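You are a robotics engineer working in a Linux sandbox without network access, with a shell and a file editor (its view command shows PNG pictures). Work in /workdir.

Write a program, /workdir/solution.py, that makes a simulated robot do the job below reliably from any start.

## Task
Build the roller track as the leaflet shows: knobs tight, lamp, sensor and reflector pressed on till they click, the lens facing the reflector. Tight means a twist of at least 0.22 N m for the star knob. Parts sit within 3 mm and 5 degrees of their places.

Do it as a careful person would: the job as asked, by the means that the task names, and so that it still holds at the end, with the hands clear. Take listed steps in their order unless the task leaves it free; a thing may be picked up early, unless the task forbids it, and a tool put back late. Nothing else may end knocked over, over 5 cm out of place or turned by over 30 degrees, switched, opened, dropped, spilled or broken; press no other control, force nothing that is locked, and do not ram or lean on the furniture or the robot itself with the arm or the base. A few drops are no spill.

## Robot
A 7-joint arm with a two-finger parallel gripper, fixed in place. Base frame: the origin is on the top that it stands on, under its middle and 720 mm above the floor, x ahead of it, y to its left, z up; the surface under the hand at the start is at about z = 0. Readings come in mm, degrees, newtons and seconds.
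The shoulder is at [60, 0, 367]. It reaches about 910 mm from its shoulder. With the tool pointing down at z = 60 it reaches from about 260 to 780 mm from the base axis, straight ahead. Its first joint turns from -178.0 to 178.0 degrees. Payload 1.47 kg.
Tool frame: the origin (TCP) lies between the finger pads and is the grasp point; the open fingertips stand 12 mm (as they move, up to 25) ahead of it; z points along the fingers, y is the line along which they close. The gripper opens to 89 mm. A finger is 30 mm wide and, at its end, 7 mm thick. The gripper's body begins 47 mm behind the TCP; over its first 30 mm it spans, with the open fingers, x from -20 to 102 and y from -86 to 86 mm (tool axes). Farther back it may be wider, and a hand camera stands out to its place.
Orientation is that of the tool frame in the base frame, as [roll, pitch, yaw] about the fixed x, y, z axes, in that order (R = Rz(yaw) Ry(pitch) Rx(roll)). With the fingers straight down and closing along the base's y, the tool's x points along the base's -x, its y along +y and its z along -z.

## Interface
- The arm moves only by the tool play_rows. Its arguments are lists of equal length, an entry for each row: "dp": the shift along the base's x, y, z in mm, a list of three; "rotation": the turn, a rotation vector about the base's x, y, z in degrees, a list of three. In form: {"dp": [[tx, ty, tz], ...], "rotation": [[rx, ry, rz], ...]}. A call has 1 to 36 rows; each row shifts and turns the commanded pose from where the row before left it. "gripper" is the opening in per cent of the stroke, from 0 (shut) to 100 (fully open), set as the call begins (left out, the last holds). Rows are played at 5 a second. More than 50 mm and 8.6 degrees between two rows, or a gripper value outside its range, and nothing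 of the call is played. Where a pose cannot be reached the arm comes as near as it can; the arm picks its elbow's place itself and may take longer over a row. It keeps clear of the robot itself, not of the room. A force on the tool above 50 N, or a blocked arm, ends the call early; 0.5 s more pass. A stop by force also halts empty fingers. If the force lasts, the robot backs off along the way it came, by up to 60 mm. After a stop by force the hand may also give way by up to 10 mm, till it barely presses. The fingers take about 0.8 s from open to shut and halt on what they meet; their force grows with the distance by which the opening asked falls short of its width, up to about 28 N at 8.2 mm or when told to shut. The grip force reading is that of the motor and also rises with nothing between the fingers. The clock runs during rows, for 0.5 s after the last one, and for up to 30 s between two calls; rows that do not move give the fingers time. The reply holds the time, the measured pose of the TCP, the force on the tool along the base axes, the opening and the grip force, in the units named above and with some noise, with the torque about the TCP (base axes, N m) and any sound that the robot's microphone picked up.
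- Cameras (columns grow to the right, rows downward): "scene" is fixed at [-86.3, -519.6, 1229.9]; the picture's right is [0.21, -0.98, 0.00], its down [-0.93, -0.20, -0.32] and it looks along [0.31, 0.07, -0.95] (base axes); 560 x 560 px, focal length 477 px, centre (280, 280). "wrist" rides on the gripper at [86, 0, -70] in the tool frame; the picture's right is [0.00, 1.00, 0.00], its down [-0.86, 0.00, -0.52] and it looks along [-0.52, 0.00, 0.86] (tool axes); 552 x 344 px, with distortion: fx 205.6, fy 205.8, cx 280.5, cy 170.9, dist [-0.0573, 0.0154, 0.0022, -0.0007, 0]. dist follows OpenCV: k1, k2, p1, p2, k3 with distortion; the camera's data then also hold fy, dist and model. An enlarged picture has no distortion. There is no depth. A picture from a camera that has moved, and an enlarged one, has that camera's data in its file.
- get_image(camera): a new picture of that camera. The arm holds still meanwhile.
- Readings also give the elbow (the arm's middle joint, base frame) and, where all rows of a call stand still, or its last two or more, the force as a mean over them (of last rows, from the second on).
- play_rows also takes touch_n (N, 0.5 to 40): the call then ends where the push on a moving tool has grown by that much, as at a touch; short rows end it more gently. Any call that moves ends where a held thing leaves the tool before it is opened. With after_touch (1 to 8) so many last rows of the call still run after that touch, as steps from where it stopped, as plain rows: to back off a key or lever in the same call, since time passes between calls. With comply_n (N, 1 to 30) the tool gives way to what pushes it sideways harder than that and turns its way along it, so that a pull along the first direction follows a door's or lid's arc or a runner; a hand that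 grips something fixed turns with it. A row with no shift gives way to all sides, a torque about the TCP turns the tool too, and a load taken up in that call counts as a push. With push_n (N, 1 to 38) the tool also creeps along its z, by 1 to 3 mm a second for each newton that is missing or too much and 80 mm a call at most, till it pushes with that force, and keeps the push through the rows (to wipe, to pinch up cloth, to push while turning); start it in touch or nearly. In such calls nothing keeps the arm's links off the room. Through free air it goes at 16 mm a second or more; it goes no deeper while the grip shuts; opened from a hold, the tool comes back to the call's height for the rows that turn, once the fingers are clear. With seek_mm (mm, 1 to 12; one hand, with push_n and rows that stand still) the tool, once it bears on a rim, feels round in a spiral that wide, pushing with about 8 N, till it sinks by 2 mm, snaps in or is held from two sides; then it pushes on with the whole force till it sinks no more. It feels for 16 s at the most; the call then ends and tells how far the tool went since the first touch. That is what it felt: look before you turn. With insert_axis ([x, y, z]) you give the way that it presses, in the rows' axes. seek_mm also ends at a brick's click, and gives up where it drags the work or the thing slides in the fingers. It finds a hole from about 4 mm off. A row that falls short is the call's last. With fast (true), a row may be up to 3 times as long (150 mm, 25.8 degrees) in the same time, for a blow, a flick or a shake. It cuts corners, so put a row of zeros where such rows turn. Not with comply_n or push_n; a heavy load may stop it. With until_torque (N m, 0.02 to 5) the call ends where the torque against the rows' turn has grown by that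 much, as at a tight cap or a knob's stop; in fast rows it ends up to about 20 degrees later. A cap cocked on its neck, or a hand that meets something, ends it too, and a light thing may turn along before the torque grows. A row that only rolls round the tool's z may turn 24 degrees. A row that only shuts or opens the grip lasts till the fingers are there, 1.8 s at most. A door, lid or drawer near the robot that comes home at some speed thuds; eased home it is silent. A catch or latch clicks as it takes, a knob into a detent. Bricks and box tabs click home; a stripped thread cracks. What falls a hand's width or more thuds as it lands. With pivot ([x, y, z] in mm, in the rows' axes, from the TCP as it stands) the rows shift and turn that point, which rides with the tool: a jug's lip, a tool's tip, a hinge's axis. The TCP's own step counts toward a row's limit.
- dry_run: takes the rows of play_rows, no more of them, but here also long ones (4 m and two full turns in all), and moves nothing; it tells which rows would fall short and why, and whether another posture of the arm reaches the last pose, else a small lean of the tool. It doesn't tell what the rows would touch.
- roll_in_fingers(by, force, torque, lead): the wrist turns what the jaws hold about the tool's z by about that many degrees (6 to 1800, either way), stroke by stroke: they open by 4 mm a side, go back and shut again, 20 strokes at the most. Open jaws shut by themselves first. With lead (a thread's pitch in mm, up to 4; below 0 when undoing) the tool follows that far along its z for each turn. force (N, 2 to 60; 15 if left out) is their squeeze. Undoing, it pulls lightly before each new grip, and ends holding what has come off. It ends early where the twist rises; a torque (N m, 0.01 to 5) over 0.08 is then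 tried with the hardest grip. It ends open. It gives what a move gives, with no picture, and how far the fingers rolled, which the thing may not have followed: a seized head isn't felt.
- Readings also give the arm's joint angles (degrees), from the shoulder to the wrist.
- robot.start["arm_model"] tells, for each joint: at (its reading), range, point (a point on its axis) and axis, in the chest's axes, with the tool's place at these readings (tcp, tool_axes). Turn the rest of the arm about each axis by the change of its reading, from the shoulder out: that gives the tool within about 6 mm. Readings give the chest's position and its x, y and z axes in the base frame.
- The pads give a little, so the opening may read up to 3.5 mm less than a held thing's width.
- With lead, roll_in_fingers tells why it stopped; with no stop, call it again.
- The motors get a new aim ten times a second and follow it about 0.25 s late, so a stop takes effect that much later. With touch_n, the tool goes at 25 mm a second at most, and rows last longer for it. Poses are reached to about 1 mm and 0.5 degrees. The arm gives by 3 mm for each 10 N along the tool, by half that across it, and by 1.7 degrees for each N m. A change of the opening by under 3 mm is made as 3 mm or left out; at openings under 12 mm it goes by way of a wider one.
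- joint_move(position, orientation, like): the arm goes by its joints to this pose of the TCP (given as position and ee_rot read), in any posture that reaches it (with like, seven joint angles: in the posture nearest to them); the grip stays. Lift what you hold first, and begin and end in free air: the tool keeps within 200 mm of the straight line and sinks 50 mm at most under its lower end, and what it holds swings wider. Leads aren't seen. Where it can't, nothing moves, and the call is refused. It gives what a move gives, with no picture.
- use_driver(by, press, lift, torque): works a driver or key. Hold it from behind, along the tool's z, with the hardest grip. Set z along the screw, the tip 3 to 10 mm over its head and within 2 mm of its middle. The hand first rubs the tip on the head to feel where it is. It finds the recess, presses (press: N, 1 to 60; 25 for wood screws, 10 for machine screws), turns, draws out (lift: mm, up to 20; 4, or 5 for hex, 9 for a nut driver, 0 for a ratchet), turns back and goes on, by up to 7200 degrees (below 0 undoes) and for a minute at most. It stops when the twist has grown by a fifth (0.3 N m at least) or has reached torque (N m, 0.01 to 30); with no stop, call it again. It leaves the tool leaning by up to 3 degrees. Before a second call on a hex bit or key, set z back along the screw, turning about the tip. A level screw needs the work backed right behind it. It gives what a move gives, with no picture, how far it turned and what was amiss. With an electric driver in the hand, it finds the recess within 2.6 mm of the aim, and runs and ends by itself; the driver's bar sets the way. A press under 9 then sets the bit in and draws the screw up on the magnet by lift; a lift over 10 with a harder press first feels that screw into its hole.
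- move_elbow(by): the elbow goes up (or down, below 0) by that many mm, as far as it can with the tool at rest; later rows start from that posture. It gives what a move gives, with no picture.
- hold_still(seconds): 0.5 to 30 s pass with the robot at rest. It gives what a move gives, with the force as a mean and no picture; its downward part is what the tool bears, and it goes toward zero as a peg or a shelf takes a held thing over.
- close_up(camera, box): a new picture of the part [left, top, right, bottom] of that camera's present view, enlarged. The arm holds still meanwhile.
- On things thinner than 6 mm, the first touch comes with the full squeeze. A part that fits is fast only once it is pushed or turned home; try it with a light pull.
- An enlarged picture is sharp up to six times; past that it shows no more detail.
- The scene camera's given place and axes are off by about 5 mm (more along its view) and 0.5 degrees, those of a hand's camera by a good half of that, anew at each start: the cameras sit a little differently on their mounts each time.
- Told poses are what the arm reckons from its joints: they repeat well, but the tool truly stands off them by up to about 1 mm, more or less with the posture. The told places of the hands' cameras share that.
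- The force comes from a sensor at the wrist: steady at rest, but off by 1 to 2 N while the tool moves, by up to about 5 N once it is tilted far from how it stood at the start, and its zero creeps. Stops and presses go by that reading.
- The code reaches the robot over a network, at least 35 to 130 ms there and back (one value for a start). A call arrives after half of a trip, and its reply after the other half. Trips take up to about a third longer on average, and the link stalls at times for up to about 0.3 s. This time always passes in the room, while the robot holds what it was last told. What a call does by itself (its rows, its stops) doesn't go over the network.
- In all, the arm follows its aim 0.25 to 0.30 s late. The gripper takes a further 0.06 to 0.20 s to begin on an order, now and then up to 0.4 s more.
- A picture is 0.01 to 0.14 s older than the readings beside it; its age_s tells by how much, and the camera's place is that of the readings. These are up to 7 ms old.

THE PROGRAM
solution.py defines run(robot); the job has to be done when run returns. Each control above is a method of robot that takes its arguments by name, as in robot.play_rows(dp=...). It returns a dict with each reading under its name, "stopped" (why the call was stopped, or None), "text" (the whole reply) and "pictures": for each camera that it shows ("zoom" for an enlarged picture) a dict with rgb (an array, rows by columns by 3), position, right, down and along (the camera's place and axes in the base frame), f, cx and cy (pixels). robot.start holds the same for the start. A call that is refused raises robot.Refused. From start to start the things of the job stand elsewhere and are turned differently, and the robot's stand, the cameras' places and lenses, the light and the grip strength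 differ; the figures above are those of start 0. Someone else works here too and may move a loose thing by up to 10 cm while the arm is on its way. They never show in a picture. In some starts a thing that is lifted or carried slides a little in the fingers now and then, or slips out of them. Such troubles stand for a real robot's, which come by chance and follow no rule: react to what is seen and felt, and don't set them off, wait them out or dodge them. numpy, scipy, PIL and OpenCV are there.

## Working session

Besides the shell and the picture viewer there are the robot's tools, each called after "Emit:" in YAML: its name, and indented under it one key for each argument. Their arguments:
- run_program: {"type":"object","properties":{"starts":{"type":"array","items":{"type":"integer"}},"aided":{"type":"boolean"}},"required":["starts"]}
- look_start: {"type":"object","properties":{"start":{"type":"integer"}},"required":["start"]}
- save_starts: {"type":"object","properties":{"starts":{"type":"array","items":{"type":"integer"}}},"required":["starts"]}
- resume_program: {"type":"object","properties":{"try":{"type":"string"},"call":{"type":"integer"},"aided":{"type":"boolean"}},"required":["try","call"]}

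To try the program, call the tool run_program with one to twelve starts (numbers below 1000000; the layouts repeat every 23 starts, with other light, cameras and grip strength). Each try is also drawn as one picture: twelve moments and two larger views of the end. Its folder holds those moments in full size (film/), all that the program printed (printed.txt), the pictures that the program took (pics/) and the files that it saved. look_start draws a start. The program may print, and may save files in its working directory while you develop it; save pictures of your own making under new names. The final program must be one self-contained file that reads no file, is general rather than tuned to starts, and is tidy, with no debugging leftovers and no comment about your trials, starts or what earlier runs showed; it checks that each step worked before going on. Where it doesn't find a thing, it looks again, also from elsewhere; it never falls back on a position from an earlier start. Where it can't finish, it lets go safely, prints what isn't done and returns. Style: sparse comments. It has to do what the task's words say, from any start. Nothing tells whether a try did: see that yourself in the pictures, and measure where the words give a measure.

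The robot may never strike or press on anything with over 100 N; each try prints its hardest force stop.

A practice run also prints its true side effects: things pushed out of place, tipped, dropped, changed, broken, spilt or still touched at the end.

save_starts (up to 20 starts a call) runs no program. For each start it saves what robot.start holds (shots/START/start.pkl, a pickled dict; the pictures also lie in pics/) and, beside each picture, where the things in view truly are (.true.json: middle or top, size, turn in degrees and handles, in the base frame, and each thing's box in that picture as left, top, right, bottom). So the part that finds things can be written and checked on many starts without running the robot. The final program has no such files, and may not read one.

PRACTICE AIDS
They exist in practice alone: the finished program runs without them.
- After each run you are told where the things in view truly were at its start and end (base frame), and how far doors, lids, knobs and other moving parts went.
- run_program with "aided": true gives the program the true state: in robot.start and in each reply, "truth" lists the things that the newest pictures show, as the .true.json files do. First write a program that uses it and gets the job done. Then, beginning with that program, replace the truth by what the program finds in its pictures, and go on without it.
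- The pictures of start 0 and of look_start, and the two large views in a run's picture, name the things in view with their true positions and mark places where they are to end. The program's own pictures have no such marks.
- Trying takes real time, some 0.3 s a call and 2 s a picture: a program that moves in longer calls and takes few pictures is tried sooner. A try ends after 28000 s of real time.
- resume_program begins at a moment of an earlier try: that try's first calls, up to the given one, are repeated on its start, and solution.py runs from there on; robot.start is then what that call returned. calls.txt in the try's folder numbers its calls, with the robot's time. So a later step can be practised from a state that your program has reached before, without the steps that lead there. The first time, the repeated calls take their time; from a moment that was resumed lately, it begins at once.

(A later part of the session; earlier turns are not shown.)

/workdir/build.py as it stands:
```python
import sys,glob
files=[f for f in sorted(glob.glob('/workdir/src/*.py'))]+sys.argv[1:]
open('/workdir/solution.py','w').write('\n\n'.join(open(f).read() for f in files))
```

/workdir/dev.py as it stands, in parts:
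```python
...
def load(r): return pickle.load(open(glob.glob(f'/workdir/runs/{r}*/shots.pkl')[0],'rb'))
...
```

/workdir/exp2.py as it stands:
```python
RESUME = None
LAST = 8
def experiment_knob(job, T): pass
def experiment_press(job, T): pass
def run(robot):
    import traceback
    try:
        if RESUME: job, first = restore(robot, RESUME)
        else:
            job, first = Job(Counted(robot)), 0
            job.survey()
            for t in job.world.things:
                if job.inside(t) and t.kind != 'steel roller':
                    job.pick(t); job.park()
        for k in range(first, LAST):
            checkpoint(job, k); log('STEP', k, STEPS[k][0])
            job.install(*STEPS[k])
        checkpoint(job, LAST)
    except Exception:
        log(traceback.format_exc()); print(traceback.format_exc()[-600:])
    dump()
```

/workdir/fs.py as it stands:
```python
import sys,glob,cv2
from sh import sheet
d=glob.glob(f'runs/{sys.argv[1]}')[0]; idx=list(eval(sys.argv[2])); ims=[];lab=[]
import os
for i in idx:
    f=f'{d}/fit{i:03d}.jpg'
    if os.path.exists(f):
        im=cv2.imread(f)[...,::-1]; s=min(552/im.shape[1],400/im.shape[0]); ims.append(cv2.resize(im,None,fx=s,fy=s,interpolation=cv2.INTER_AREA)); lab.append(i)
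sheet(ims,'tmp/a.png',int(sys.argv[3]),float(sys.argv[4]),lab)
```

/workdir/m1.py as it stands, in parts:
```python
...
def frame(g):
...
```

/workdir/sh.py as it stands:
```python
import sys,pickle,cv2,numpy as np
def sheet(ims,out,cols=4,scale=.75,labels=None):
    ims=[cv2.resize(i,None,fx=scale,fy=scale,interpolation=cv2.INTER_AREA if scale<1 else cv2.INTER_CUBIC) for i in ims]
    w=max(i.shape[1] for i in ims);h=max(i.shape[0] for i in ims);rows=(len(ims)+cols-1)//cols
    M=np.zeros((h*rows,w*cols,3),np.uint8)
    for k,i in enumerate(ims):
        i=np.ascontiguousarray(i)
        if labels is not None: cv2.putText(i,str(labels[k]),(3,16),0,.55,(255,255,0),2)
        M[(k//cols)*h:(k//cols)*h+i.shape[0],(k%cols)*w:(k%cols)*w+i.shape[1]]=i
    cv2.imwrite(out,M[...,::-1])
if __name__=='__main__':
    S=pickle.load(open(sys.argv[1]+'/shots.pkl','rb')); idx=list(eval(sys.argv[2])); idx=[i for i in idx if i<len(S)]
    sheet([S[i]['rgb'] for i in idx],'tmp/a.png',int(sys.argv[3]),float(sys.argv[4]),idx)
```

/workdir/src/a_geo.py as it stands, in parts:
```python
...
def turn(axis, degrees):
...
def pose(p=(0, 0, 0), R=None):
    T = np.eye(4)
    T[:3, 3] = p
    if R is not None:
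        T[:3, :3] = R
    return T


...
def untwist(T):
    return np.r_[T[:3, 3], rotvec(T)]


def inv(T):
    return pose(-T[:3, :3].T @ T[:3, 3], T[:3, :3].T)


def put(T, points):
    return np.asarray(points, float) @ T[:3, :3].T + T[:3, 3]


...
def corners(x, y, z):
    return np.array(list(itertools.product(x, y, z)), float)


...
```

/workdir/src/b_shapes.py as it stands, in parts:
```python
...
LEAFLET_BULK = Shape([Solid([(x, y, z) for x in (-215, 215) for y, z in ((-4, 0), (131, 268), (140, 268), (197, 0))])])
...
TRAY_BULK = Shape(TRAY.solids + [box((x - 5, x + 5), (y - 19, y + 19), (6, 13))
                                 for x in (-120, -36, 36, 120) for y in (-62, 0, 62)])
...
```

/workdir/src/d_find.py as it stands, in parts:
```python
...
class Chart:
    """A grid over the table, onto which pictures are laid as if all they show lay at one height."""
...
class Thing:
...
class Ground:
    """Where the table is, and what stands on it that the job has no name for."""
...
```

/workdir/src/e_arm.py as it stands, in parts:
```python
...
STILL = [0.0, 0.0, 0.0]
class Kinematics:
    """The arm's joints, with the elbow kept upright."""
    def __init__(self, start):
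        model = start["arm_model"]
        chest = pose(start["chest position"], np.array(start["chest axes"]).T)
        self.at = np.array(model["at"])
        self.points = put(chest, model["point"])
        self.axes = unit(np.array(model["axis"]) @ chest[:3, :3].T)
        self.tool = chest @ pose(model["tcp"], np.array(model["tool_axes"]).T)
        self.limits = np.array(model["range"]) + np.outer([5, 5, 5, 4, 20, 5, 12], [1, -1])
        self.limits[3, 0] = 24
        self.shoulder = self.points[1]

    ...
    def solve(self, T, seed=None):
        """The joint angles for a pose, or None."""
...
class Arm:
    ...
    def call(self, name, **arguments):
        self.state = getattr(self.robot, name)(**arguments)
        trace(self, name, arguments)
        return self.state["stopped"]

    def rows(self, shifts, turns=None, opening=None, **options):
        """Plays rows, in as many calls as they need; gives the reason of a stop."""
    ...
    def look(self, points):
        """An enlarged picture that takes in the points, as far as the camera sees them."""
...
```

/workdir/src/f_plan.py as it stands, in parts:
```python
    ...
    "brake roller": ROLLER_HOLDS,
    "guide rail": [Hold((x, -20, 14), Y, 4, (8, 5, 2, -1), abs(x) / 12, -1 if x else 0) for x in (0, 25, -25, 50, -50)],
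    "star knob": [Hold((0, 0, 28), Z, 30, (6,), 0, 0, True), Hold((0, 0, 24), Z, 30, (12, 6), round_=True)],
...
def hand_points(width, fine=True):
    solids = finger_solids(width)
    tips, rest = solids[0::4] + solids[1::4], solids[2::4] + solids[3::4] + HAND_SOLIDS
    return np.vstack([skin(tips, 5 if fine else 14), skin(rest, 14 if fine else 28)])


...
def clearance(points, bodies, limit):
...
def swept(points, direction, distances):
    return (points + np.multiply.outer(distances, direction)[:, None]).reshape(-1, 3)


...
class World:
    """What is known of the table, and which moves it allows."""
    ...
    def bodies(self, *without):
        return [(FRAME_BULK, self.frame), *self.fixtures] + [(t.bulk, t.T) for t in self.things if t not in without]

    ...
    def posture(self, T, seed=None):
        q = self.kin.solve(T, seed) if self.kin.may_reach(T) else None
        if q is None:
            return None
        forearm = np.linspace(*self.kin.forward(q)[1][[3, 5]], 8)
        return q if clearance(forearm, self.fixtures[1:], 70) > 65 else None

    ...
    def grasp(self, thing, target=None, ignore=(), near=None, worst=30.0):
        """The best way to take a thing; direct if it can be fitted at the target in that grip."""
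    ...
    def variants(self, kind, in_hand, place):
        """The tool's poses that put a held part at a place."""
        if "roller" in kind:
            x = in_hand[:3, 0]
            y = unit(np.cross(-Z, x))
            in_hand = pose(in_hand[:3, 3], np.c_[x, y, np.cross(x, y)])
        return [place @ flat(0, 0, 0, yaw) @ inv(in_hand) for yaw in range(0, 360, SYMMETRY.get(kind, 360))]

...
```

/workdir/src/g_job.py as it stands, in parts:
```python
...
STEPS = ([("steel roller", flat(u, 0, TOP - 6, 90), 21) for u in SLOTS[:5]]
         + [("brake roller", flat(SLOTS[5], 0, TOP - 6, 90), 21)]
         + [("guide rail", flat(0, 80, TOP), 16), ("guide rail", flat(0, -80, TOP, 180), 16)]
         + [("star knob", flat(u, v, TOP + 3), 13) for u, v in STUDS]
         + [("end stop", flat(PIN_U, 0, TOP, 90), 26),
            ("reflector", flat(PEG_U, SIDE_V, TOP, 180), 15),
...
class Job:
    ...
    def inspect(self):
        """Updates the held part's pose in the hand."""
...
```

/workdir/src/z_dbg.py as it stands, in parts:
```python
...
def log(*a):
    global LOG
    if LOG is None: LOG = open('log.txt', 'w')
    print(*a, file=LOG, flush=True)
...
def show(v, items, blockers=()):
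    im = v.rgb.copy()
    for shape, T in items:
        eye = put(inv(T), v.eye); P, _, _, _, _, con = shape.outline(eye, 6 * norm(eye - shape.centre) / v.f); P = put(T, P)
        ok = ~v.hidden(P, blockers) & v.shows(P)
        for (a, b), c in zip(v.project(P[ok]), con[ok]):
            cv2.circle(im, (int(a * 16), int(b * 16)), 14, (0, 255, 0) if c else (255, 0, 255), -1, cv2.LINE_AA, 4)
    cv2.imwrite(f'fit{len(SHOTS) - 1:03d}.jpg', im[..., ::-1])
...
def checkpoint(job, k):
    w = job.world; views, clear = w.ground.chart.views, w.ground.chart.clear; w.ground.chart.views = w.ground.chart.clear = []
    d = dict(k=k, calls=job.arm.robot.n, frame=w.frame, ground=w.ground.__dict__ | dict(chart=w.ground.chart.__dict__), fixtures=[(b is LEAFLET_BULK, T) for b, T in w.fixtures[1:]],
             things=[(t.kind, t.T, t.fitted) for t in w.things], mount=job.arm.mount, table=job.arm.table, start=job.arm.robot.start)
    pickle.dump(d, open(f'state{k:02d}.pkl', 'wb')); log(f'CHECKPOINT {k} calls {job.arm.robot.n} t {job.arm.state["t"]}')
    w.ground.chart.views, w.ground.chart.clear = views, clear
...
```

View /workdir/start0/pics/000_scene.png

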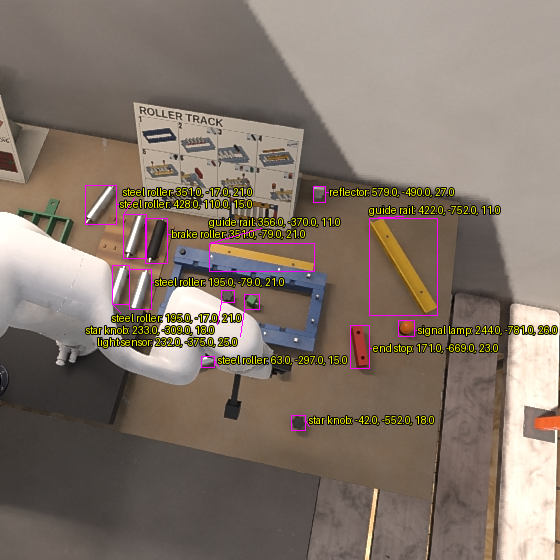

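```bash
cd /workdir && cat > t8.py <<'E'
from dev import *
d=pickle.load(open('runs/008_start7/state07.pkl','rb'))
kin=Kinematics(d['start']); print(np.array(d['start']['arm_model']['range']), kin.limits)
g = Ground.__new__(Ground); g.__dict__ = dict(d['ground']); g.chart = Chart.__new__(Chart); g.chart.__dict__ = d['ground']['chart']
w=World(kin,d['frame'],g,[(LEAFLET_BULK if l else TRAY_BULK, T) for l, T in d['fixtures']])
for kind,T,f in d['things']:
    w.things.append(Thing(kind,T)); w.things[-1].fitted=f
t=[t for t in w.things if t.kind=='guide rail' and not t.fitted][0]
tg=w.frame@STEPS[7][1]
G=w.grasp(t,tg); print(G.in_hand)
for dr in (0,-1.2,1.2):
  ih=pose((0,0,0),turn(X,dr))@G.in_hand
  for T in w.variants(t.kind,ih,tg):
    print(T[:3,3],kin.solve(T),w.posture(T), clearance(swept(put(T, hand_points(12)), Z, [0, 12, 30]), w.bodies(t), 7))
E
OMP_NUM_THREADS=1 python3 t8.py
```

```text
[[-175.  175.]
 [-116.  118.]
 [-175.  175.]
 [  -3.  181.]
 [-175.  175.]
 [ -95.  178.]
 [-175.  175.]] [[-170.  170.]
 [-111.  113.]
 [-170.  170.]
 [  24.  177.]
 [-155.  155.]
 [ -90.  173.]
 [-163.  163.]]
[[  1.    -0.     0.    -0.  ]
 [  0.    -1.     0.   -20.  ]
 [  0.     0.    -1.    30.55]
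 [  0.     0.     0.     1.  ]]
[ 224.03 -288.45   81.55] [ -60.39   10.5    -0.    156.8    -0.02   12.7  -150.34] [ -60.39   10.5    -0.    156.8    -0.02   12.7  -150.34] 1.0815342860967476
[ 224.03 -288.45   81.55] [ -60.41   10.62   -0.17  156.3    -4.38   13.71 -146.29] [ -60.41   10.62   -0.17  156.3    -4.38   13.71 -146.29] 0.89288768246095
[ 224.03 -288.45   81.55] [ -60.23   10.42    0.2   157.24    4.97   11.78 -154.87] [ -60.23   10.42    0.2   157.24    4.97   11.78 -154.87] 1.1742497846934228
```

```bash
cd /workdir && sed -i 's/Y, 4, (8, 5, 2, -1), abs(x) \/ 12/Y, 4, (5, 2, -1), abs(x) \/ 12/' src/f_plan.py && grep -n "guide rail" src/f_plan.py | head -2 && python3 - <<'E'
s=open('exp2.py').read()
s=s.replace("RESUME = None","RESUME = '/workdir/runs/008_start7/state07.pkl'").replace("LAST = 8","LAST = 16")
s=s.replace("def experiment_knob(job, T): pass","""def experiment_knob(job, T):
    arm = job.arm
    for k in range(4):
        arm.call('roll_in_fingers', by=720, lead=1.0, torque=0.35)
        log(arm.state['text'])
        v = arm.look(put(T, corners((-30,30),(-30,30),(0,50)))); show(v, [])
        if 'twist' in arm.state['text'].split('\\n')[0] or abs(arm.T[2,3]-T[2,3]) < 1: break
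""")
s=s.replace("def experiment_press(job, T): pass","""def experiment_press(job, T):
    arm = job.arm
    for f in (10, 18, 28):
        arm.rows([STILL]*8, push_n=f)
        log(arm.state['text'])
        log('  error', untwist(inv(T) @ arm.T).round(2))
    job.inspect()
""")
open('exp2.py','w').write(s)
E
python3 build.py exp2.py; sed -n 195,205p runs/008_start7/calls.txt | cut -c1-200
```

```text
24:    "guide rail": [Hold((x, -20, 14), Y, 4, (5, 2, -1), abs(x) / 12, -1 if x else 0) for x in (0, 25, -25, 50, -50)],
195 271.2 s play_rows
196 272.0 s play_rows
197 274.5 s play_rows
198 275.6 s play_rows
199 277.4 s play_rows
200 278.4 s hold_still
201 278.5 s close_up
202 284.3 s play_rows
203 285.3 s hold_still
204 285.4 s close_up
205 286.3 s play_rows
```

Emit:
resume_program:
  try: "008_start7"
  call: 201

```text
start 7: the program ran to its end; ended at 1103 s after 232 calls; force stops 0; side effects: none; picture: runs/009_start7/film.png
truly, at the start (base frame, mm): steel roller middle [245.0, 95.0, 21.0], turned -90.0 degrees; steel roller middle [245.0, 33.0, 21.0], turned -90.0 degrees; steel roller middle [245.0, -29.0, 21.0], turned -90.0 degrees; steel roller middle [401.0, 95.0, 21.0], turned -90.0 degrees; steel roller middle [401.0, 33.0, 21.0], turned -90.0 degrees; brake roller middle [401.0, -29.0, 21.0], turned -90.0 degrees; guide rail middle [440.0, -229.0, 11.0], turned -84.0 degrees; guide rail middle [449.0, -622.0, 11.0], turned -88.0 degrees; end stop middle [283.0, -388.0, 23.0], turned 52.0 degrees; star knob middle [90.0, -289.0, 18.0], turned 6.0 degrees; star knob middle [139.0, -720.0, 18.0], turned 147.0 degrees; star knob middle [215.0, -607.0, 18.0], turned 34.0 degrees; star knob middle [129.0, -445.0, 18.0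], turned 37.0 degrees; light sensor middle [121.0, -774.0, 25.0], turned 66.0 degrees; reflector middle [134.0, -579.0, 27.0], turned -62.0 degrees; signal lamp middle [594.0, -513.0, 26.0], turned 135.0 degrees
truly, at the end (base frame, mm): steel roller middle [284.0, -317.0, 44.0], turned -90.0 degrees; steel roller middle [283.0, -213.0, 44.0], turned -90.0 degrees; steel roller middle [284.0, -159.0, 44.0], turned -90.0 degrees; steel roller middle [283.0, -369.0, 44.0], turned -90.0 degrees; steel roller middle [284.0, -263.0, 44.0], turned -90.0 degrees; brake roller middle [283.0, -421.0, 44.0], turned -90.0 degrees; guide rail middle [364.0, -290.0, 63.0], turned -90.0 degrees; guide rail middle [204.0, -291.0, 63.0], turned 90.0 degrees; end stop middle [283.0, -490.0, 75.0], turned 89.0 degrees; star knob middle [360.0, -539.0, 13.0], turned 55.0 degrees; star knob middle [197.0, -380.0, 75.0], turned 5.0 degrees; star knob middle [197.0, -200.0, 73.0], turned -22.0 degrees; star knob middle [369.0, -380.0, 73.0], turned -1.0 degrees; light sensor middle [198.0, -458.0, 77.0], turned -90.0 degrees; reflector middle [369.0, -458.0, 79.0], turned -89.0 degrees; signal lamp middle [369.0, -120.0, 78.0], turned 152.0 degrees
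```

```bash
cd /workdir && grep -v "^    # " runs/009_start7/log.txt | awk '/STEP 8/,/STEP 10/' | sed 's/the commanded pose now.*//' | cut -c1-330 | head -120
```

```text
STEP 8 star knob
  grasp star knob cost 0.7 hold [ 0.  0. 28.] open 52 direct True z [ 0.  0. -1.]
    . 319.2 play_ [-135.6 3.2 -23.7] {'gripper': 58.4} p[91.3 -288.0 121.6] r[179.8 -0.2 -173.1] F[-0.1 0.0 0.3] T[0.0 -0.02 0.0] w52.0/0.0 q[-74 -6 -11 165 -4 20 92]  
    . 320.3 hold_  {'seconds': 0.5} p[91.4 -288.2 121.6] r[179.8 -0.2 -173.0] F[-0.19 0.0 0.35] T[0.01 -0.04 0.0] w52.0/0.1 q[-74 -6 -11 165 -4 20 92]  
  sight star knob [  89.3 -288.9   17.5] moved [-1.9 -0.5  0.   0.   0.  -0.1] score 0.60
  grasp star knob cost -0.0 hold [ 0.  0. 28.] open 52 direct True z [ 0.  0. -1.]
    . 321.3 play_ [-2.1 -0.7 0.1] {'gripper': 58.4} p[89.2 -289.3 121.8] r[-179.8 0.2 -173.7] F[-0.1 -0.2 0.6] T[0.02 -0.02 -0.01] w52.0/0.1 q[-74 -6 -11 166 -3 20 91]  
    . 324.9 play_ [0.1 0.4 -75.1] {'touch_n': 6} p[89.4 -288.1 47.0] r[179.8 -0.2 -173.7] F[0.3 0.3 0.6] T[-0.04 0.03 0.0] w52.0/0.1 q[-81 16 -1 163 8 2 84]  
    . 326.3 play_ [0.0 0.0 0.0] {'gripper': 0.0} p[89.4 -288.0 47.1] r[179.8 -0.2 -173.7] F[0.11 0.27 0.63] T[-0.03 0.03 -0.01] w30.1/28.2 q[-81 16 -1 163 8 2 84]  
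    . 328.5 play_ [0.0 0.0 75.0] {} p[89.2 -288.2 121.8] r[180.0 -0.2 -173.6] F[0.1 0.2 0.0] T[-0.04 0.01 -0.01] w30.1/27.5 q[-75 -6 -10 166 -4 20 92]  
    . 329.6 hold_  {'seconds': 0.5} p[89.3 -288.3 121.6] r[180.0 -0.2 -173.6] F[0.02 0.22 0.03] T[-0.07 -0.02 -0.01] w30.1/28.1 q[-75 -6 -10 166 -4 20 92]  
  in hand star knob change [-1.9  0.6  3.1  0.9  0.8 -0.2] quality 0.90 score 0.88
    . 332.9 play_ [280.6 87.4 23.2] {} p[369.6 -200.3 145.0] r[179.1 1.0 -120.4] F[-0.4 0.2 0.2] T[-0.03 -0.05 0.0] w30.1/27.7 q[-45 3 12 149 1 29 86]  
    . 334.0 hold_  {'seconds': 0.5} p[369.4 -200.1 145.3] r[179.1 1.0 -120.4] F[-0.12 0.07 0.28] T[-0.03 -0.05 0.0] w30.1/27.9 q[-45 2 12 149 1 29 86]  
  in hand star knob change [-2.2 -0.4  2.1  0.4 -3.8  0.6] quality 0.66 score 0.62
  frame [1.5 1.  0.  0.  0.  0.5] quality 0.58 amount 230
    . 335.2 play_ [1.0 -2.8 -14.2] {} p[371.3 -202.7 130.6] r[179.1 -3.3 -118.9] F[-0.1 0.3 0.4] T[-0.04 -0.03 -0.01] w30.1/27.7 q[-43 6 11 149 -10 27 95]  
    . 336.0 play_ [-0.9 -0.2 -8.5] {} p[369.5 -203.0 122.6] r[178.5 -3.3 -118.9] F[0.4 0.3 0.2] T[-0.04 0.06 -0.01] w30.1/27.7 q[-43 7 10 148 -11 26 96]  
  error [ 0.55  0.78 -0.49 -0.23  0.27 -0.19]
    . 337.7 play_ [0.9 0.1 -19.5] {'touch_n': 5} p[370.2 -203.5 115.2] r[178.6 -2.8 -119.4] F[0.2 0.0 0.8] T[-0.02 0.0 0.0] w30.1/27.9 q[-43 9 10 148 -10 25 96] stopped in row 5: the force on the tool changed by as much as was asked; 
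  error [ 1.1   0.12 -9.09 -0.15 -0.24  0.3 ]
    . 357.2 roll_  {'by': 720 'lead': 1.0 'torque': 0.3} p[369.6 -203.1 112.4] r[178.0 3.0 0.4] F[-0.08 0.13 0.27] T[0.0 0.0 0.0] w0.0/14.8 q[-51 10 17 148 -15 25 -21] the grip shut on nothing {'fingers rolled': 60.0 'strokes': 1}
t: 357.2
position: [369.6, -203.1, 112.4]
ee_rot: [178.0, 3.0, 0.4]
contact_force: [0.0, 0.1, 0.3]
mean force: [-0.08, 0.13, 0.27]
torque: [0.0, 0.0, 0.0]
grip_width: 0.0
gripper_force: 14.8
joint angles: [-50.9, 9.7, 17.3, 148.1, -14.8, 24.8, -20.7]
elbow: [134.0, -67.1, 647.1]
chest position: [0.1, 0.1, 366.9]
chest axes: [[1.0, 0.0, 0.0], [0.0, 1.0, 0.0], [0.0, 0.0, 1.0]]
fingers rolled: 60.0
strokes: 1
stopped: the grip shut on nothing
    . 359.4 roll_  {'by': 720 'lead': 1.0 'torque': 0.3} p[369.6 -203.1 112.4] r[178.0 3.0 0.4] F[-0.05 0.16 0.24] T[-0.01 0.02 -0.01] w0.0/15.0 q[-51 10 17 148 -15 25 -21] the jaws are shut and hold nothing {'fingers rolled': 0.0 'strokes': 0}
t: 359.4
position: [369.6, -203.1, 112.4]
ee_rot: [178.0, 3.0, 0.4]
contact_force: [0.2, 0.1, 0.3]
mean force: [-0.05, 0.16, 0.24]
torque: [-0.01, 0.02, -0.01]
grip_width: 0.0
gripper_force: 15.0
joint angles: [-50.9, 9.7, 17.3, 148.1, -14.8, 24.8, -20.7]
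elbow: [134.0, -67.1, 647.1]
chest position: [0.1, 0.1, 366.9]
chest axes: [[1.0, 0.0, 0.0], [0.0, 1.0, 0.0], [0.0, 0.0, 1.0]]
fingers rolled: 0.0
strokes: 0
stopped: the jaws are shut, and hold nothing
    . 361.5 roll_  {'by': 720 'lead': 1.0 'torque': 0.3} p[369.6 -203.1 112.4] r[178.0 3.0 0.4] F[-0.06 0.17 0.27] T[-0.01 -0.03 -0.01] w0.0/14.8 q[-51 10 17 148 -15 25 -21] the jaws are shut and hold nothing {'fingers rolled': 0.0 'strokes': 0}
t: 361.5
position: [369.6, -203.1, 112.4]
ee_rot: [178.0, 3.0, 0.4]
contact_force: [-0.2, 0.1, 0.3]
mean force: [-0.06, 0.17, 0.27]
torque: [-0.01, -0.03, -0.01]
grip_width: 0.0
gripper_force: 14.8
joint angles: [-50.9, 9.7, 17.3, 148.1, -14.8, 24.8, -20.7]
elbow: [134.0, -67.1, 647.1]
chest position: [0.1, 0.1, 366.9]
chest axes: [[1.0, 0.0, 0.0], [0.0, 1.0, 0.0], [0.0, 0.0, 1.0]]
fingers rolled: 0.0
strokes: 0
stopped: the jaws are shut, and hold nothing
    . 363.7 roll_  {'by': 720 'lead': 1.0 'torque': 0.3} p[369.6 -203.1 112.4] r[178.0 3.0 0.4] F[-0.07 0.17 0.24] T[-0.03 -0.02 0.0] w0.0/15.1 q[-51 10 17 148 -15 25 -21] the jaws are shut and hold nothing {'fingers rolled': 0.0 'strokes': 0}
t: 363.7
position: [369.6, -203.1, 112.4]
ee_rot: [178.0, 3.0, 0.4]
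contact_force: [-0.1, 0.2, 0.4]
mean force: [-0.07, 0.17, 0.24]
torque: [-0.03, -0.02, 0.0]
grip_width: 0.0
gripper_force: 15.1
joint angles: [-50.9, 9.7, 17.3, 148.1, -14.8, 24.8, -20.7]
elbow: [134.0, -67.1, 647.1]
chest position: [0.1, 0.1, 366.9]
chest axes: [[1.0, 0.0, 0.0], [0.0, 1.0, 0.0], [0.0, 0.0, 1.0]]
fingers rolled: 0.0
strokes: 0
stopped: the jaws are shut, and hold nothing
    . 364.9 play_ [0.0 0.0 0.0] {'gripper': 47.2} p[369.6 -203.1 112.4] r[178.0 3.0 0.4] F[-0.08 0.16 0.24] T[-0.02 -0.01 0.0] w41.6/0.1 q[-51 10 17 148 -15 25 -21]  
    . 366.7 play_ [3.1 2.1 59.9] {} p[372.8 -201.3 172.8] r[178.0 3.0 0.5] F[-0.2 0.0 0.3] T[0.0 -0.03 0.0] w41.6/0.1 q[-51 -1 19 147 -5 36 -28]  
    . 367.8 hold_  {'seconds': 0.5} p[373.0 -201.1 172.7] r[178.1 3.0 0.5] F[-0.17 0.07 0.32] T[-0.02 -0.03 0.0] w41.6/0.1 q[-51 -1 19 147 -5 36 -28]  
  sight star knob [ 368.1 -196.3   71.5] moved [-2.2 -2.   0.   0.   0.   7.5] score 0.00
CHECKPOINT 9 calls 250 t 367.8
STEP 9 star knob
  grasp star knob cost 0.2 hold [ 0.  0. 28.] open 52 direct True z [ 0.  0. -1.]
    . 370.8 play_ [-242.6 -242.9 -51.0] {'gripper': 58.4} p[130.0 -443.8 121.2] r[-180.0 0.2 -22.9] F[0.0 0.4 0.0] T[-0.05 0.0 0.0] w51.5/0.0 q[-80 18 -1 133 0 29 -58]  
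    . 371.9 hold_  {'seconds': 0.5} p[130.4 -443.7 121.6] r[179.9 0.2 -22.9] F[0.11 0.32 0.17] T[-0.05 0.01 0.01] w51.5/0.0 q[-80 18 -1 133 0 29 -58]  
  sight star knob [ 131.4 -445.1   17.5] moved [ 1.3 -0.7  0.   0.   0.   0.2] score 0.71
  grasp star knob cost -0.1 hold [ 0.  0. 28.] open 52 direct True z [ 0.  0. -1.]
    . 372.9 play_ [1.0 -1.4 0.1] {'gripper': 58.4} p[131.4 -445.5 121.3] r[179.8 -0.3 -22.4] F[-0.2 0.1 0.3] T[-0.02 -0.03 0.0] w51.5/0.0 q[-81 18 0 133 1 29 -59]  
    . 376.6 play_ [-0.0 0.4 -74.6] {'touch_n': 6} p[131.4 -445.0 46.7] r[-179.9 0.3 -22.4] F[0.1 0.3 0.6] T[-0.04 0.0 0.0] w51.5/0.0 q[-80 30 -1 131 1 19 -59]  
    . 377.8 play_ [0.0 0.0 0.0] {'gripper': 0.0} p[131.4 -445.2 46.9] r[-179.9 0.3 -22.4] F[-0.08 0.19 0.45] T[-0.02 0.0 0.0] w30.1/28.1 q[-80 30 -1 131 1 19 -59]  
    . 380.0 play_ [0.0 0.0 75.0] {} p[131.4 -445.1 122.4] r[-179.9 0.3 -22.4] F[-0.1 0.3 0.1] T[-0.05 -0.02 0.0] w30.1/27.7 q[-79 18 -1 133 0 30 -59]  
    . 381.0 hold_  {'seconds': 0.5} p[131.4 -444.8 122.0] r[-179.9 0.3 -22.4] F[-0.21 0.12 0.06] T[-0.05 -0.03 0.0] w30.1/28.2 q[-79 18 -1 133 0 30 -59]  
  in hand star knob change [-2.6 -0.7  4.  -0.4  1.7 -1.3] quality 0.93 score 0.91
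    . 384.1 play_ [242.0 66.1 23.6] {} p[373.3 -378.5 145.5] r[-179.5 1.6 13.5] F[0.0 0.3 0.0] T[-0.04 0.0 0.0] w30.1/28.0 q[-62 21 12 122 -9 38 -57]  
    . 385.2 hold_  {'seconds': 0.5} p[373.3 -378.5 145.4] r[-179.5 1.6 13.5] F[-0.13 0.23 0.27] T[-0.02 -0.03 -0.01] w30.1/27.9 q[-62 21 12 122 -9 38 -57]  
  in hand star knob change [ 0.3 -0.2 -0.   0.3 -0.   1.1] quality 0.76 score 0.71
  frame [-0.5  1.6  0.   0.   0.  -0.3] quality 0.65 amount 280
    . 386.3 play_ [1.5 0.2 -15.9] {} p[374.8 -378.3 129.9] r[-179.5 1.6 14.6] F[0.1 0.3 0.2] T[-0.05 0.0 0.01] w30.1/28.2 q[-61 24 11 122 -10 36 -57]  
    . 387.1 play_ [-0.0 0.0 -9.4] {} p[374.7 -377.9 120.0] r[180.0 1.8 14.7] F[-0.2 0.5 0.3] T[-0.09 -0.05 0.01] w30.1/27.7 q[-61 25 11 123 -11 34 -56]  
  error [ 0.05 -0.36  0.55 -0.18 -0.08 -0.15]
    . 388.8 play_ [0.1 -0.4 -18.5] {'touch_n': 5} p[374.7 -378.3 114.7] r[-180.0 1.7 14.7] F[0.0 0.3 1.4] T[-0.03 0.0 0.01] w30.1/27.9 q[-60 25 10 123 -11 34 -56] stopped in row 5: the force on the tool changed by as much as was asked; 
  error [-3.700e-01 -1.000e-02 -1.014e+01 -1.800e-01  2.000e-02 -1.500e-01]
    . 430.8 roll_  {'by': 720 'lead': 1.0 'torque': 0.3} p[370.2 -379.6 115.1] r[179.3 -2.4 -166.0] F[0.12 -0.02 0.48] T[-0.03 0.03 0.0] w44.8/0.1 q[-16 30 -35 121 25 38 98]  {'fingers rolled': 720.0 'strokes': 5}
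t: 430.8
position: [370.2, -379.6, 115.1]
ee_rot: [179.3, -2.4, -166.0]
contact_force: [0.2, 0.1, 0.6]
mean force: [0.12, -0.02, 0.48]
torque: [-0.03, 0.03, 0.0]
grip_width: 44.8
gripper_force: 0.1
```

View /workdir/runs/009_start7/film.png

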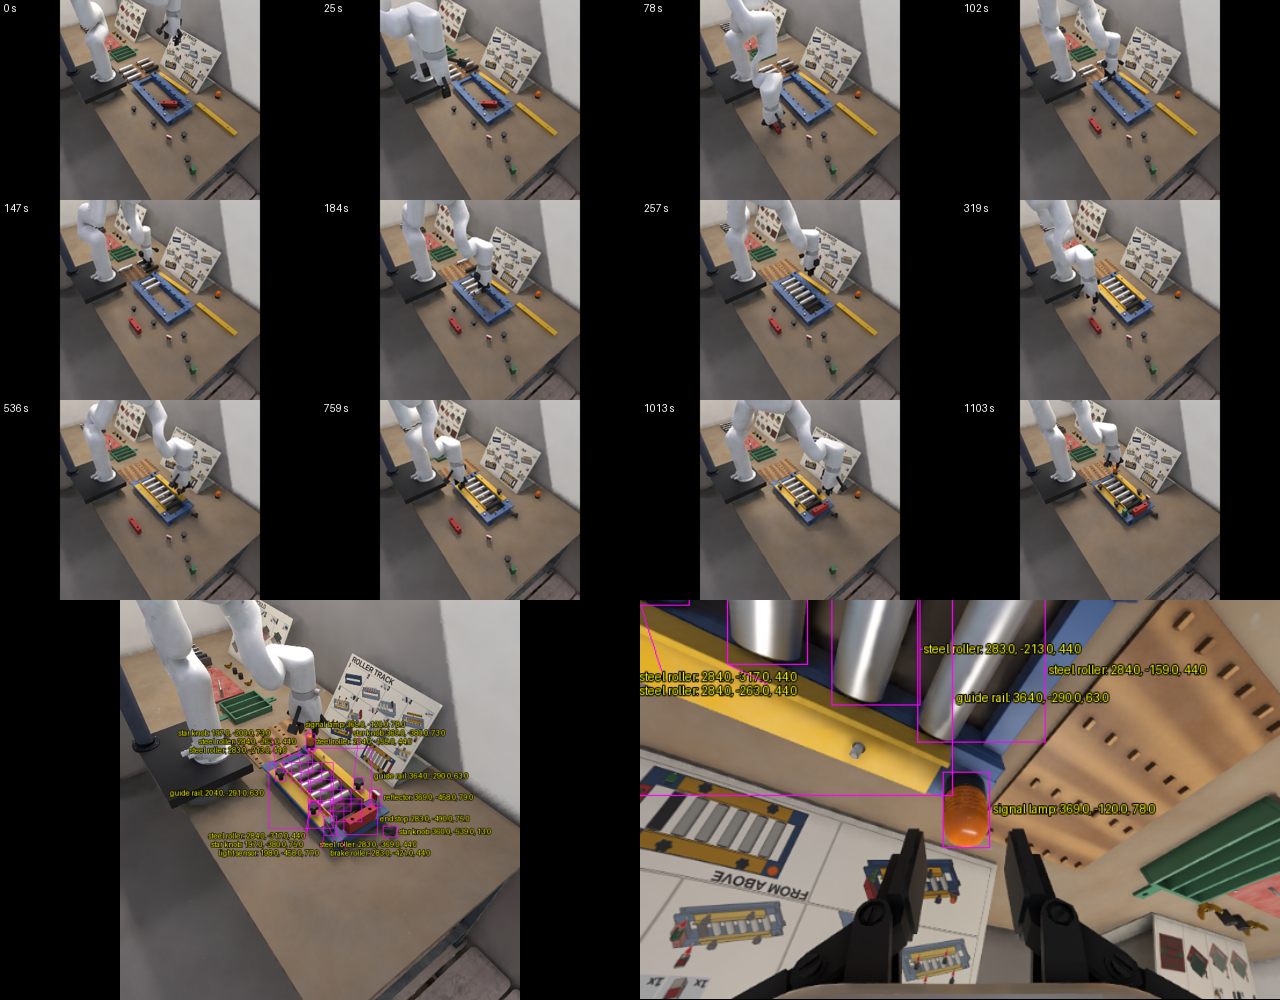

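```bash
cd /workdir && cat > lg.py <<'E'
import sys,re,glob
f=glob.glob(f'runs/{sys.argv[1]}*/log.txt')[0]; a=sys.argv[2] if len(sys.argv)>2 else ''; b=sys.argv[3] if len(sys.argv)>3 else None; pat=sys.argv[4] if len(sys.argv)>4 else '.'
on=not a
for l in open(f):
    if a and re.search(a,l) and not on: on=True
    elif on and b and re.search(b,l): break
    if on and re.search(pat,l) and not l.startswith('    # '):
        l=re.sub(r'; the commanded pose.*','',l.rstrip()); l=l.replace('the force on the tool changed by as much as was asked','TOUCH')
        print(l[:300])
E
python3 lg.py 009 'STEP 9' 'STEP 12' 'STEP|roll_|in hand|frame|error|sight|sound|stopped: '; python3 lg.py 009 'STEP 12' 'zzz' 'STEP|push_n|touch_n|in hand|frame|error|sight|sound|stopped: '
```

```text
STEP 9 star knob
  sight star knob [ 131.4 -445.1   17.5] moved [ 1.3 -0.7  0.   0.   0.   0.2] score 0.71
  in hand star knob change [-2.6 -0.7  4.  -0.4  1.7 -1.3] quality 0.93 score 0.91
  in hand star knob change [ 0.3 -0.2 -0.   0.3 -0.   1.1] quality 0.76 score 0.71
  frame [-0.5  1.6  0.   0.   0.  -0.3] quality 0.65 amount 280
  error [ 0.05 -0.36  0.55 -0.18 -0.08 -0.15]
  error [-3.700e-01 -1.000e-02 -1.014e+01 -1.800e-01  2.000e-02 -1.500e-01]
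    . 430.8 roll_  {'by': 720 'lead': 1.0 'torque': 0.3} p[370.2 -379.6 115.1] r[179.3 -2.4 -166.0] F[0.12 -0.02 0.48] T[-0.03 0.03 0.0] w44.8/0.1 q[-16 30 -35 121 25 38 98]  {'fingers rolled': 720.0 'strokes': 5}
    . 482.9 roll_  {'by': 720 'lead': 1.0 'torque': 0.3} p[370.6 -380.3 113.6] r[178.8 -2.6 -166.2] F[0.0 -0.19 0.04] T[0.02 -0.01 0.0] w46.1/0.1 q[-12 33 -39 120 29 40 96]  {'fingers rolled': 720.0 'strokes': 5}
    . 536.3 roll_  {'by': 720 'lead': 1.0 'torque': 0.3} p[370.6 -379.7 113.0] r[178.8 -2.4 -166.3] F[0.08 0.07 0.47] T[-0.06 -0.03 0.0] w45.1/0.0 q[-11 33 -40 120 31 40 95]  {'fingers rolled': 720.0 'strokes': 5}
    . 574.9 roll_  {'by': 720 'lead': 1.0 'torque': 0.3} p[370.5 -380.1 112.8] r[179.0 -2.7 179.8] F[-0.25 0.29 0.46] T[-0.06 -0.05 0.0] w45.1/0.0 q[-8 35 -43 120 34 41 107] the twist at the wrist rose to the torque asked for {'fingers rolled': 388.0 'strokes': 4}
stopped: the twist at the wrist rose to the torque asked for
  sight star knob [ 369.7 -379.6   71.5] moved [ 1.  -0.2  0.   0.   0.  26.4] score 0.28
STEP 10 star knob
  sight star knob [ 214.1 -605.8   17.5] moved [-1.1 -1.1  0.   0.   0.  -0.7] score 0.71
  in hand star knob change [-2.4 -0.1  4.5  0.2  1.6  0. ] quality 1.00 score 0.99
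  in hand star knob change [-0.2  0.1 -0.5 -0.7 -0.2 -1.3] quality 0.66 score 0.63
  frame [ 1.5 -1.5  0.   0.   0.  -0. ] quality 0.58 amount 194
  error [ 0.64  0.71  0.33  0.22 -0.14  0.4 ]
  error [-0.91 -0.31 -9.53  0.22 -0.34  0.31]
    . 654.4 roll_  {'by': 720 'lead': 1.0 'torque': 0.3} p[196.9 -200.0 113.4] r[-179.7 1.2 -166.9] F[-0.43 0.4 0.4] T[-0.05 -0.07 -0.01] w45.1/0.0 q[-53 -12 -3 175 1 16 109]  {'fingers rolled': 720.0 'strokes': 5}
    . 706.8 roll_  {'by': 720 'lead': 1.0 'torque': 0.3} p[196.8 -199.8 110.8] r[-178.9 1.3 -167.0] F[-0.65 0.08 0.0] T[0.03 -0.1 0.0] w45.1/0.0 q[-57 -12 2 176 5 14 107]  {'fingers rolled': 720.0 'strokes': 5}
    . 759.2 roll_  {'by': 720 'lead': 1.0 'torque': 0.3} p[196.8 -200.1 109.9] r[-178.2 1.4 -166.8] F[-0.72 0.23 -0.33] T[0.0 -0.09 -0.01] w45.1/0.0 q[-58 -11 4 176 6 13 106]  {'fingers rolled': 720.0 'strokes': 5}
    . 782.7 roll_  {'by': 720 'lead': 1.0 'torque': 0.3} p[196.6 -199.7 110.0] r[-178.4 -1.5 -80.9] F[-0.56 0.03 -0.14] T[-0.01 -0.08 0.0] w45.1/0.0 q[-45 -12 -15 176 -9 13 30] the twist at the wrist rose to the torque asked for {'fingers rolled': 85.0 'strokes': 3}
stopped: the twist at the wrist rose to the torque asked for
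  sight star knob [ 197.7 -200.    71.5] moved [ 1.6 -0.4  0.   0.   0.   8.3] score 0.55
STEP 11 star knob
  sight star knob [ 140.1 -720.3   17.5] moved [-0.9 -2.1 -0.   0.   0.  -0.5] score 0.78
  sight star knob [ 139.9 -720.3   17.5] moved [-0.1  0.   0.   0.   0.   0.1] score 0.68
  in hand star knob change [-2.2 -0.3  2.2 -1.8  1.3  2.4] quality 1.00 score 0.93
  in hand star knob change [-0.1 -0.1  0.   0.1  0.   0.3] quality 0.93 score 0.91
  frame [1.5 0.1 0.  0.  0.  0. ] quality 0.81 amount 122
  error [-0.36  0.1   0.13  0.37 -0.03  0.01]
  error [ 0.06 -1.07 -9.75  0.27 -0.03  0.01]
    . 856.0 roll_  {'by': 720 'lead': 1.0 'torque': 0.3} p[196.9 -380.3 113.4] r[177.7 -1.2 92.4] F[-0.76 -0.09 0.05] T[0.02 -0.09 -0.02] w48.0/0.0 q[-8 28 -59 139 48 36 161]  {'fingers rolled': 720.0 'strokes': 5}
    . 908.2 roll_  {'by': 720 'lead': 1.0 'torque': 0.3} p[197.3 -379.8 113.5] r[177.6 -1.0 91.7] F[-1.13 -0.56 0.04] T[0.03 -0.15 -0.01] w45.1/0.1 q[-6 29 -61 139 51 37 160]  {'fingers rolled': 720.0 'strokes': 5}
    . 960.2 roll_  {'by': 720 'lead': 1.0 'torque': 0.3} p[196.2 -380.6 117.3] r[178.3 2.5 179.7] F[-0.57 -0.18 0.61] T[0.01 -0.09 -0.01] w0.0/22.9 q[-20 20 -48 140 36 32 82] the grip shut on nothing {'fingers rolled': 488.0 'strokes': 4}
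stopped: the grip shut on nothing
    . 962.4 roll_  {'by': 720 'lead': 1.0 'torque': 0.3} p[196.2 -380.7 117.3] r[178.3 2.5 179.7] F[-0.53 -0.01 0.18] T[0.02 -0.11 -0.01] w0.0/22.7 q[-20 20 -48 140 36 32 82] the jaws are shut and hold nothing {'fingers rolled': 0.0 'strokes': 0}
stopped: the jaws are shut, and hold nothing
  sight star knob [ 200.  -378.5   71.5] moved [  0.1   2.    0.    0.    0.  -15.8] score 0.13
STEP 12 end stop
  sight end stop [  33.4 -399.6   22.5] moved [-0.4  0.5  0.   0.   0.  -0. ] score 0.83
    . 977.2 play_ [0.3 -0.7 -75.2] {'touch_n': 6} p[33.8 -400.3 42.9] r[-179.9 0.2 -90.5] F[-1.0 0.0 0.2] T[-0.01 -0.14 -0.01] w45.6/0.1 q[-78 27 -12 141 22 14 -20]
  in hand end stop change [-1.2 -0.6  2.4 -0.2 -0.6  0.1] quality 1.00 score 1.00
  in hand end stop change [ 0.8 -0.   0.  -0.   0.6 -0.1] quality 1.00 score 1.00
  frame [ 0.7  0.6  0.   0.   0.  -0.4] quality 0.90 amount 167
  error [-0.26  0.31  0.68  0.13 -0.02  0.18]
    . 992.2 play_ [0.3 0.3 -31.3] {'touch_n': 5} p[284.7 -490.3 94.8] r[-179.8 0.1 -0.5] F[-1.0 0.4 2.1] T[-0.02 -0.1 -0.01] w24.0/28.1 q[-65 34 -1 112 1 35 -65]
  error [-0.16  0.41  1.58  0.03 -0.02  0.18]
  sight end stop [ 284.9 -489.4   73.5] moved [ 1.1 -0.9  0.   0.   0.  -0.7] score 0.90
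STEP 13 reflector
  sight reflector [ 135.3 -579.8   27. ] moved [-2.   0.2  0.   0.   0.  -2.7] score 0.57
    . 1004.6 play_ [0.3 0.1 -74.7] {'touch_n': 6} p[135.4 -580.4 53.8] r[179.5 -0.1 -63.3] F[-1.0 -0.4 0.4] T[0.04 -0.14 -0.01] w31.2/0.1 q[-72 46 -12 99 13 36 -28]
  in hand reflector change [-0.5 -0.8  1.8  2.1 -0.6  0.7] quality 0.86 score 0.67
  in hand reflector change [ 0.1  0.2 -0.5 -0.4 -0.4  0.3] quality 0.95 score 0.88
  frame [2.3 0.  0.  0.  0.  0.1] quality 0.84 amount 222
  error [-0.48  0.21  0.04 -0.11  0.26 -0.03]
    . 1017.5 play_ [0.2 -0.5 -21.0] {'touch_n': 5} p[369.6 -458.7 116.9] r[178.1 -1.1 -88.8] F[-0.7 1.5 1.1] T[0.11 -0.02 -0.02] w8.8/28.2 q[-41 34 -15 108 10 39 27] stopped in row 6: TOUCH
  error [ -0.17   0.13 -10.77  -0.21   0.06  -0.04]
    . 1019.7 play_ [0.0 0.0 0.0] {'push_n': 10} p[369.4 -458.9 106.8] r[178.3 -0.7 -88.8] F[-1.08 4.37 6.39] T[0.4 -0.05 -0.02] w8.8/27.6 q[-42 36 -15 108 11 38 26]
  error [-0.16  0.04 -0.66 -0.01 -0.34 -0.05]
    . 1022.0 play_ [0.0 0.0 0.0] {'push_n': 18} p[369.4 -458.5 105.7] r[178.5 -0.6 -88.8] F[-4.31 9.82 17.15] T[0.49 -0.19 -0.01] w8.8/28.2 q[-42 36 -14 108 11 38 26]  {'heard': 'snap'}
  error [-0.58 -0.    0.43  0.19 -0.44 -0.05]
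    . 1024.3 play_ [0.0 0.0 0.0] {'push_n': 28} p[369.1 -460.1 102.6] r[178.7 -1.1 -88.8] F[-7.08 14.14 25.6] T[0.34 -0.15 -0.01] w8.8/27.4 q[-42 36 -14 108 11 37 26]
  error [ 0.96  0.24  3.56  0.39  0.06 -0.04]
  in hand reflector change [-1.5 -0.1 -2.9  0.1 -0.5 -0.5] quality 0.94 score 0.85
  sight reflector [ 369.3 -458.2   78. ] moved [-1.6  0.6  0.   0.   0.  -0.8] score 0.50
STEP 14 light sensor
  sight light sensor [ 123.1 -773.8   25. ] moved [-1.  -2.2  0.   0.   0.   1.2] score 0.66
    . 1038.2 play_ [-9.6 -21.4 -71.5] {'touch_n': 6} p[125.5 -771.4 49.7] r[162.0 -0.2 -22.5] F[-1.1 0.3 -0.9] T[-0.1 -0.12 0.04] w54.1/0.0 q[-80 80 -7 40 -3 45 -56]
  in hand light sensor change [-1.7 -0.6  2.4 -0.3 -0.2 -0.1] quality 0.74 score 0.60
  in hand light sensor change [-0.5  0.9  0.2 -0.1  0.8  0.4] quality 0.73 score 0.62
  frame [ 1.4 -1.1  0.   0.   0.  -0.3] quality 0.68 amount 213
  error [-0.65 -0.64 -0.11 -0.11 -0.   -0.06]
    . 1054.8 play_ [-0.6 0.6 -21.1] {'touch_n': 5} p[194.9 -457.5 102.7] r[-179.2 0.8 -179.9] F[1.9 -1.1 0.0] T[-0.02 -0.18 -0.02] w22.1/27.8 q[-50 26 -23 127 22 29 90] stopped in row 10: TOUCH
  error [-0.44  0.57  0.78  0.38 -0.21 -0.16]
    . 1057.1 play_ [0.0 0.0 0.0] {'push_n': 10} p[195.1 -458.5 102.3] r[-179.4 0.8 -179.9] F[0.86 3.03 9.3] T[0.17 -0.15 -0.01] w22.1/27.7 q[-50 26 -23 127 22 30 90]
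  error [-0.63 -0.43  1.19  0.18 -0.21 -0.16]
    . 1059.3 play_ [0.0 0.0 0.0] {'push_n': 18} p[195.8 -458.0 101.0] r[-179.6 0.7 -179.9] F[1.24 6.6 16.57] T[0.3 0.0 -0.06] w22.1/27.9 q[-50 27 -23 127 22 30 91]  {'heard': 'snap'}
  error [-1.32  0.08  2.49 -0.02 -0.11 -0.16]
    . 1061.5 play_ [0.0 0.0 0.0] {'push_n': 28} p[196.1 -458.1 100.5] r[-179.6 1.0 -179.9] F[0.21 11.46 26.85] T[0.47 -0.18 -0.01] w22.1/27.9 q[-50 27 -23 127 22 30 90]
  error [-1.61 -0.01  2.99 -0.02 -0.41 -0.16]
  in hand light sensor change [ 0.8  0.1 -1.4 -0.3  0.7 -0.2] quality 0.74 score 0.63
  sight light sensor [ 198.7 -457.6   76. ] moved [ 1.2 -1.2  0.   0.   0.   0.3] score 0.74
STEP 15 signal lamp
  sight signal lamp [ 594.2 -511.9   25.5] moved [ 0.2 -1.6  0.   0.   0.   0. ] score 0.57
    . 1075.5 play_ [2.3 -7.3 -74.5] {'touch_n': 6} p[594.0 -510.4 43.2] r[-174.0 0.4 -164.7] F[-0.3 0.0 0.2] T[-0.02 -0.04 0.0] w52.0/0.0 q[-38 82 -17 34 16 60 118]
  in hand signal lamp change [-2.9  0.7  1.5  0.7  7.8  0.1] quality 0.75 score 0.67
  in hand signal lamp change [-1.4 -0.   1.7  0.5  1.5  0. ] quality 0.73 score 0.64
  frame [ 0.4 -1.   0.   0.   0.  -0.7] quality 0.62 amount 257
  error [-0.   -0.22 -0.03  0.06  0.07  0.13]
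    . 1091.3 play_ [-0.1 0.2 -18.0] {'touch_n': 5} p[364.1 -123.6 96.5] r[178.8 9.2 -150.9] F[-1.0 0.4 3.0] T[-0.03 -0.01 -0.01] w29.6/27.5 q[-2 7 -17 158 45 14 89] stopped in row 9: TOUCH
  error [-0.53 -0.45 -0.56  0.06  0.07  0.13]
    . 1093.5 play_ [0.0 0.0 0.0] {'push_n': 10} p[364.3 -123.4 96.0] r[178.9 9.2 -150.9] F[-1.73 0.26 8.88] T[-0.05 0.03 -0.02] w29.6/27.8 q[-2 7 -17 158 45 13 89]
  error [-0.72 -0.39 -0.02  0.16  0.07  0.13]
    . 1095.7 play_ [0.0 0.0 0.0] {'push_n': 18} p[365.9 -123.2 94.3] r[178.8 9.5 -150.8] F[-2.44 2.89 16.7] T[0.04 0.07 -0.02] w29.6/27.7 q[-2 8 -16 158 47 14 87]
  error [-1.92 -1.04  1.89  0.04 -0.22  0.03]
    . 1097.9 play_ [0.0 0.0 0.0] {'push_n': 28} p[366.3 -122.1 93.0] r[179.2 9.8 -150.7] F[-6.05 4.8 26.29] T[-0.06 -0.05 -0.02] w29.6/27.9 q[-3 8 -15 158 50 13 85]  {'heard': 'snap'}
  error [-2.58 -0.3   3.33  0.42 -0.52 -0.08]
  in hand signal lamp change [-1.4  0.4 -0.9  0.1  8.5 -0.2] quality 0.58 score 0.48
  sight signal lamp [ 371.7 -118.2   76.5] moved [-0.4  1.6  0.   0.   0.   0. ] score 0.60
```

```bash
cd /workdir && ls runs/009_start7/ | head -80 | tr '\n' ' '; python3 fs.py 009_start7 'range(5,25)' 5 0.6
```

```text
calls.txt film film.png fit000.jpg fit001.jpg fit002.jpg fit003.jpg fit004.jpg fit005.jpg fit006.jpg fit007.jpg fit008.jpg fit009.jpg fit010.jpg fit011.jpg fit012.jpg fit013.jpg fit014.jpg fit015.jpg fit016.jpg fit017.jpg fit018.jpg fit019.jpg fit020.jpg fit021.jpg fit022.jpg fit023.jpg fit024.jpg fit025.jpg fit026.jpg fit027.jpg fit028.jpg fit029.jpg fit030.jpg fit031.jpg fit032.jpg fit033.jpg fit034.jpg fit035.jpg fit036.jpg fit037.jpg fit038.jpg fit039.jpg fit040.jpg fit041.jpg fit042.jpg fit043.jpg fit044.jpg fit045.jpg fit046.jpg fit047.jpg fit048.jpg fit049.jpg fit050.jpg fit051.jpg fit052.jpg fit053.jpg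 fit054.jpg fit055.jpg fit056.jpg fit057.jpg fit058.jpg fit059.jpg fit060.jpg fit061.jpg fit062.jpg fit063.jpg fit064.jpg log.txt pics printed.txt shots.pkl solution.py state07.pkl state08.pkl state09.pkl state10.pkl state11.pkl state12.pkl state13.pkl 
```

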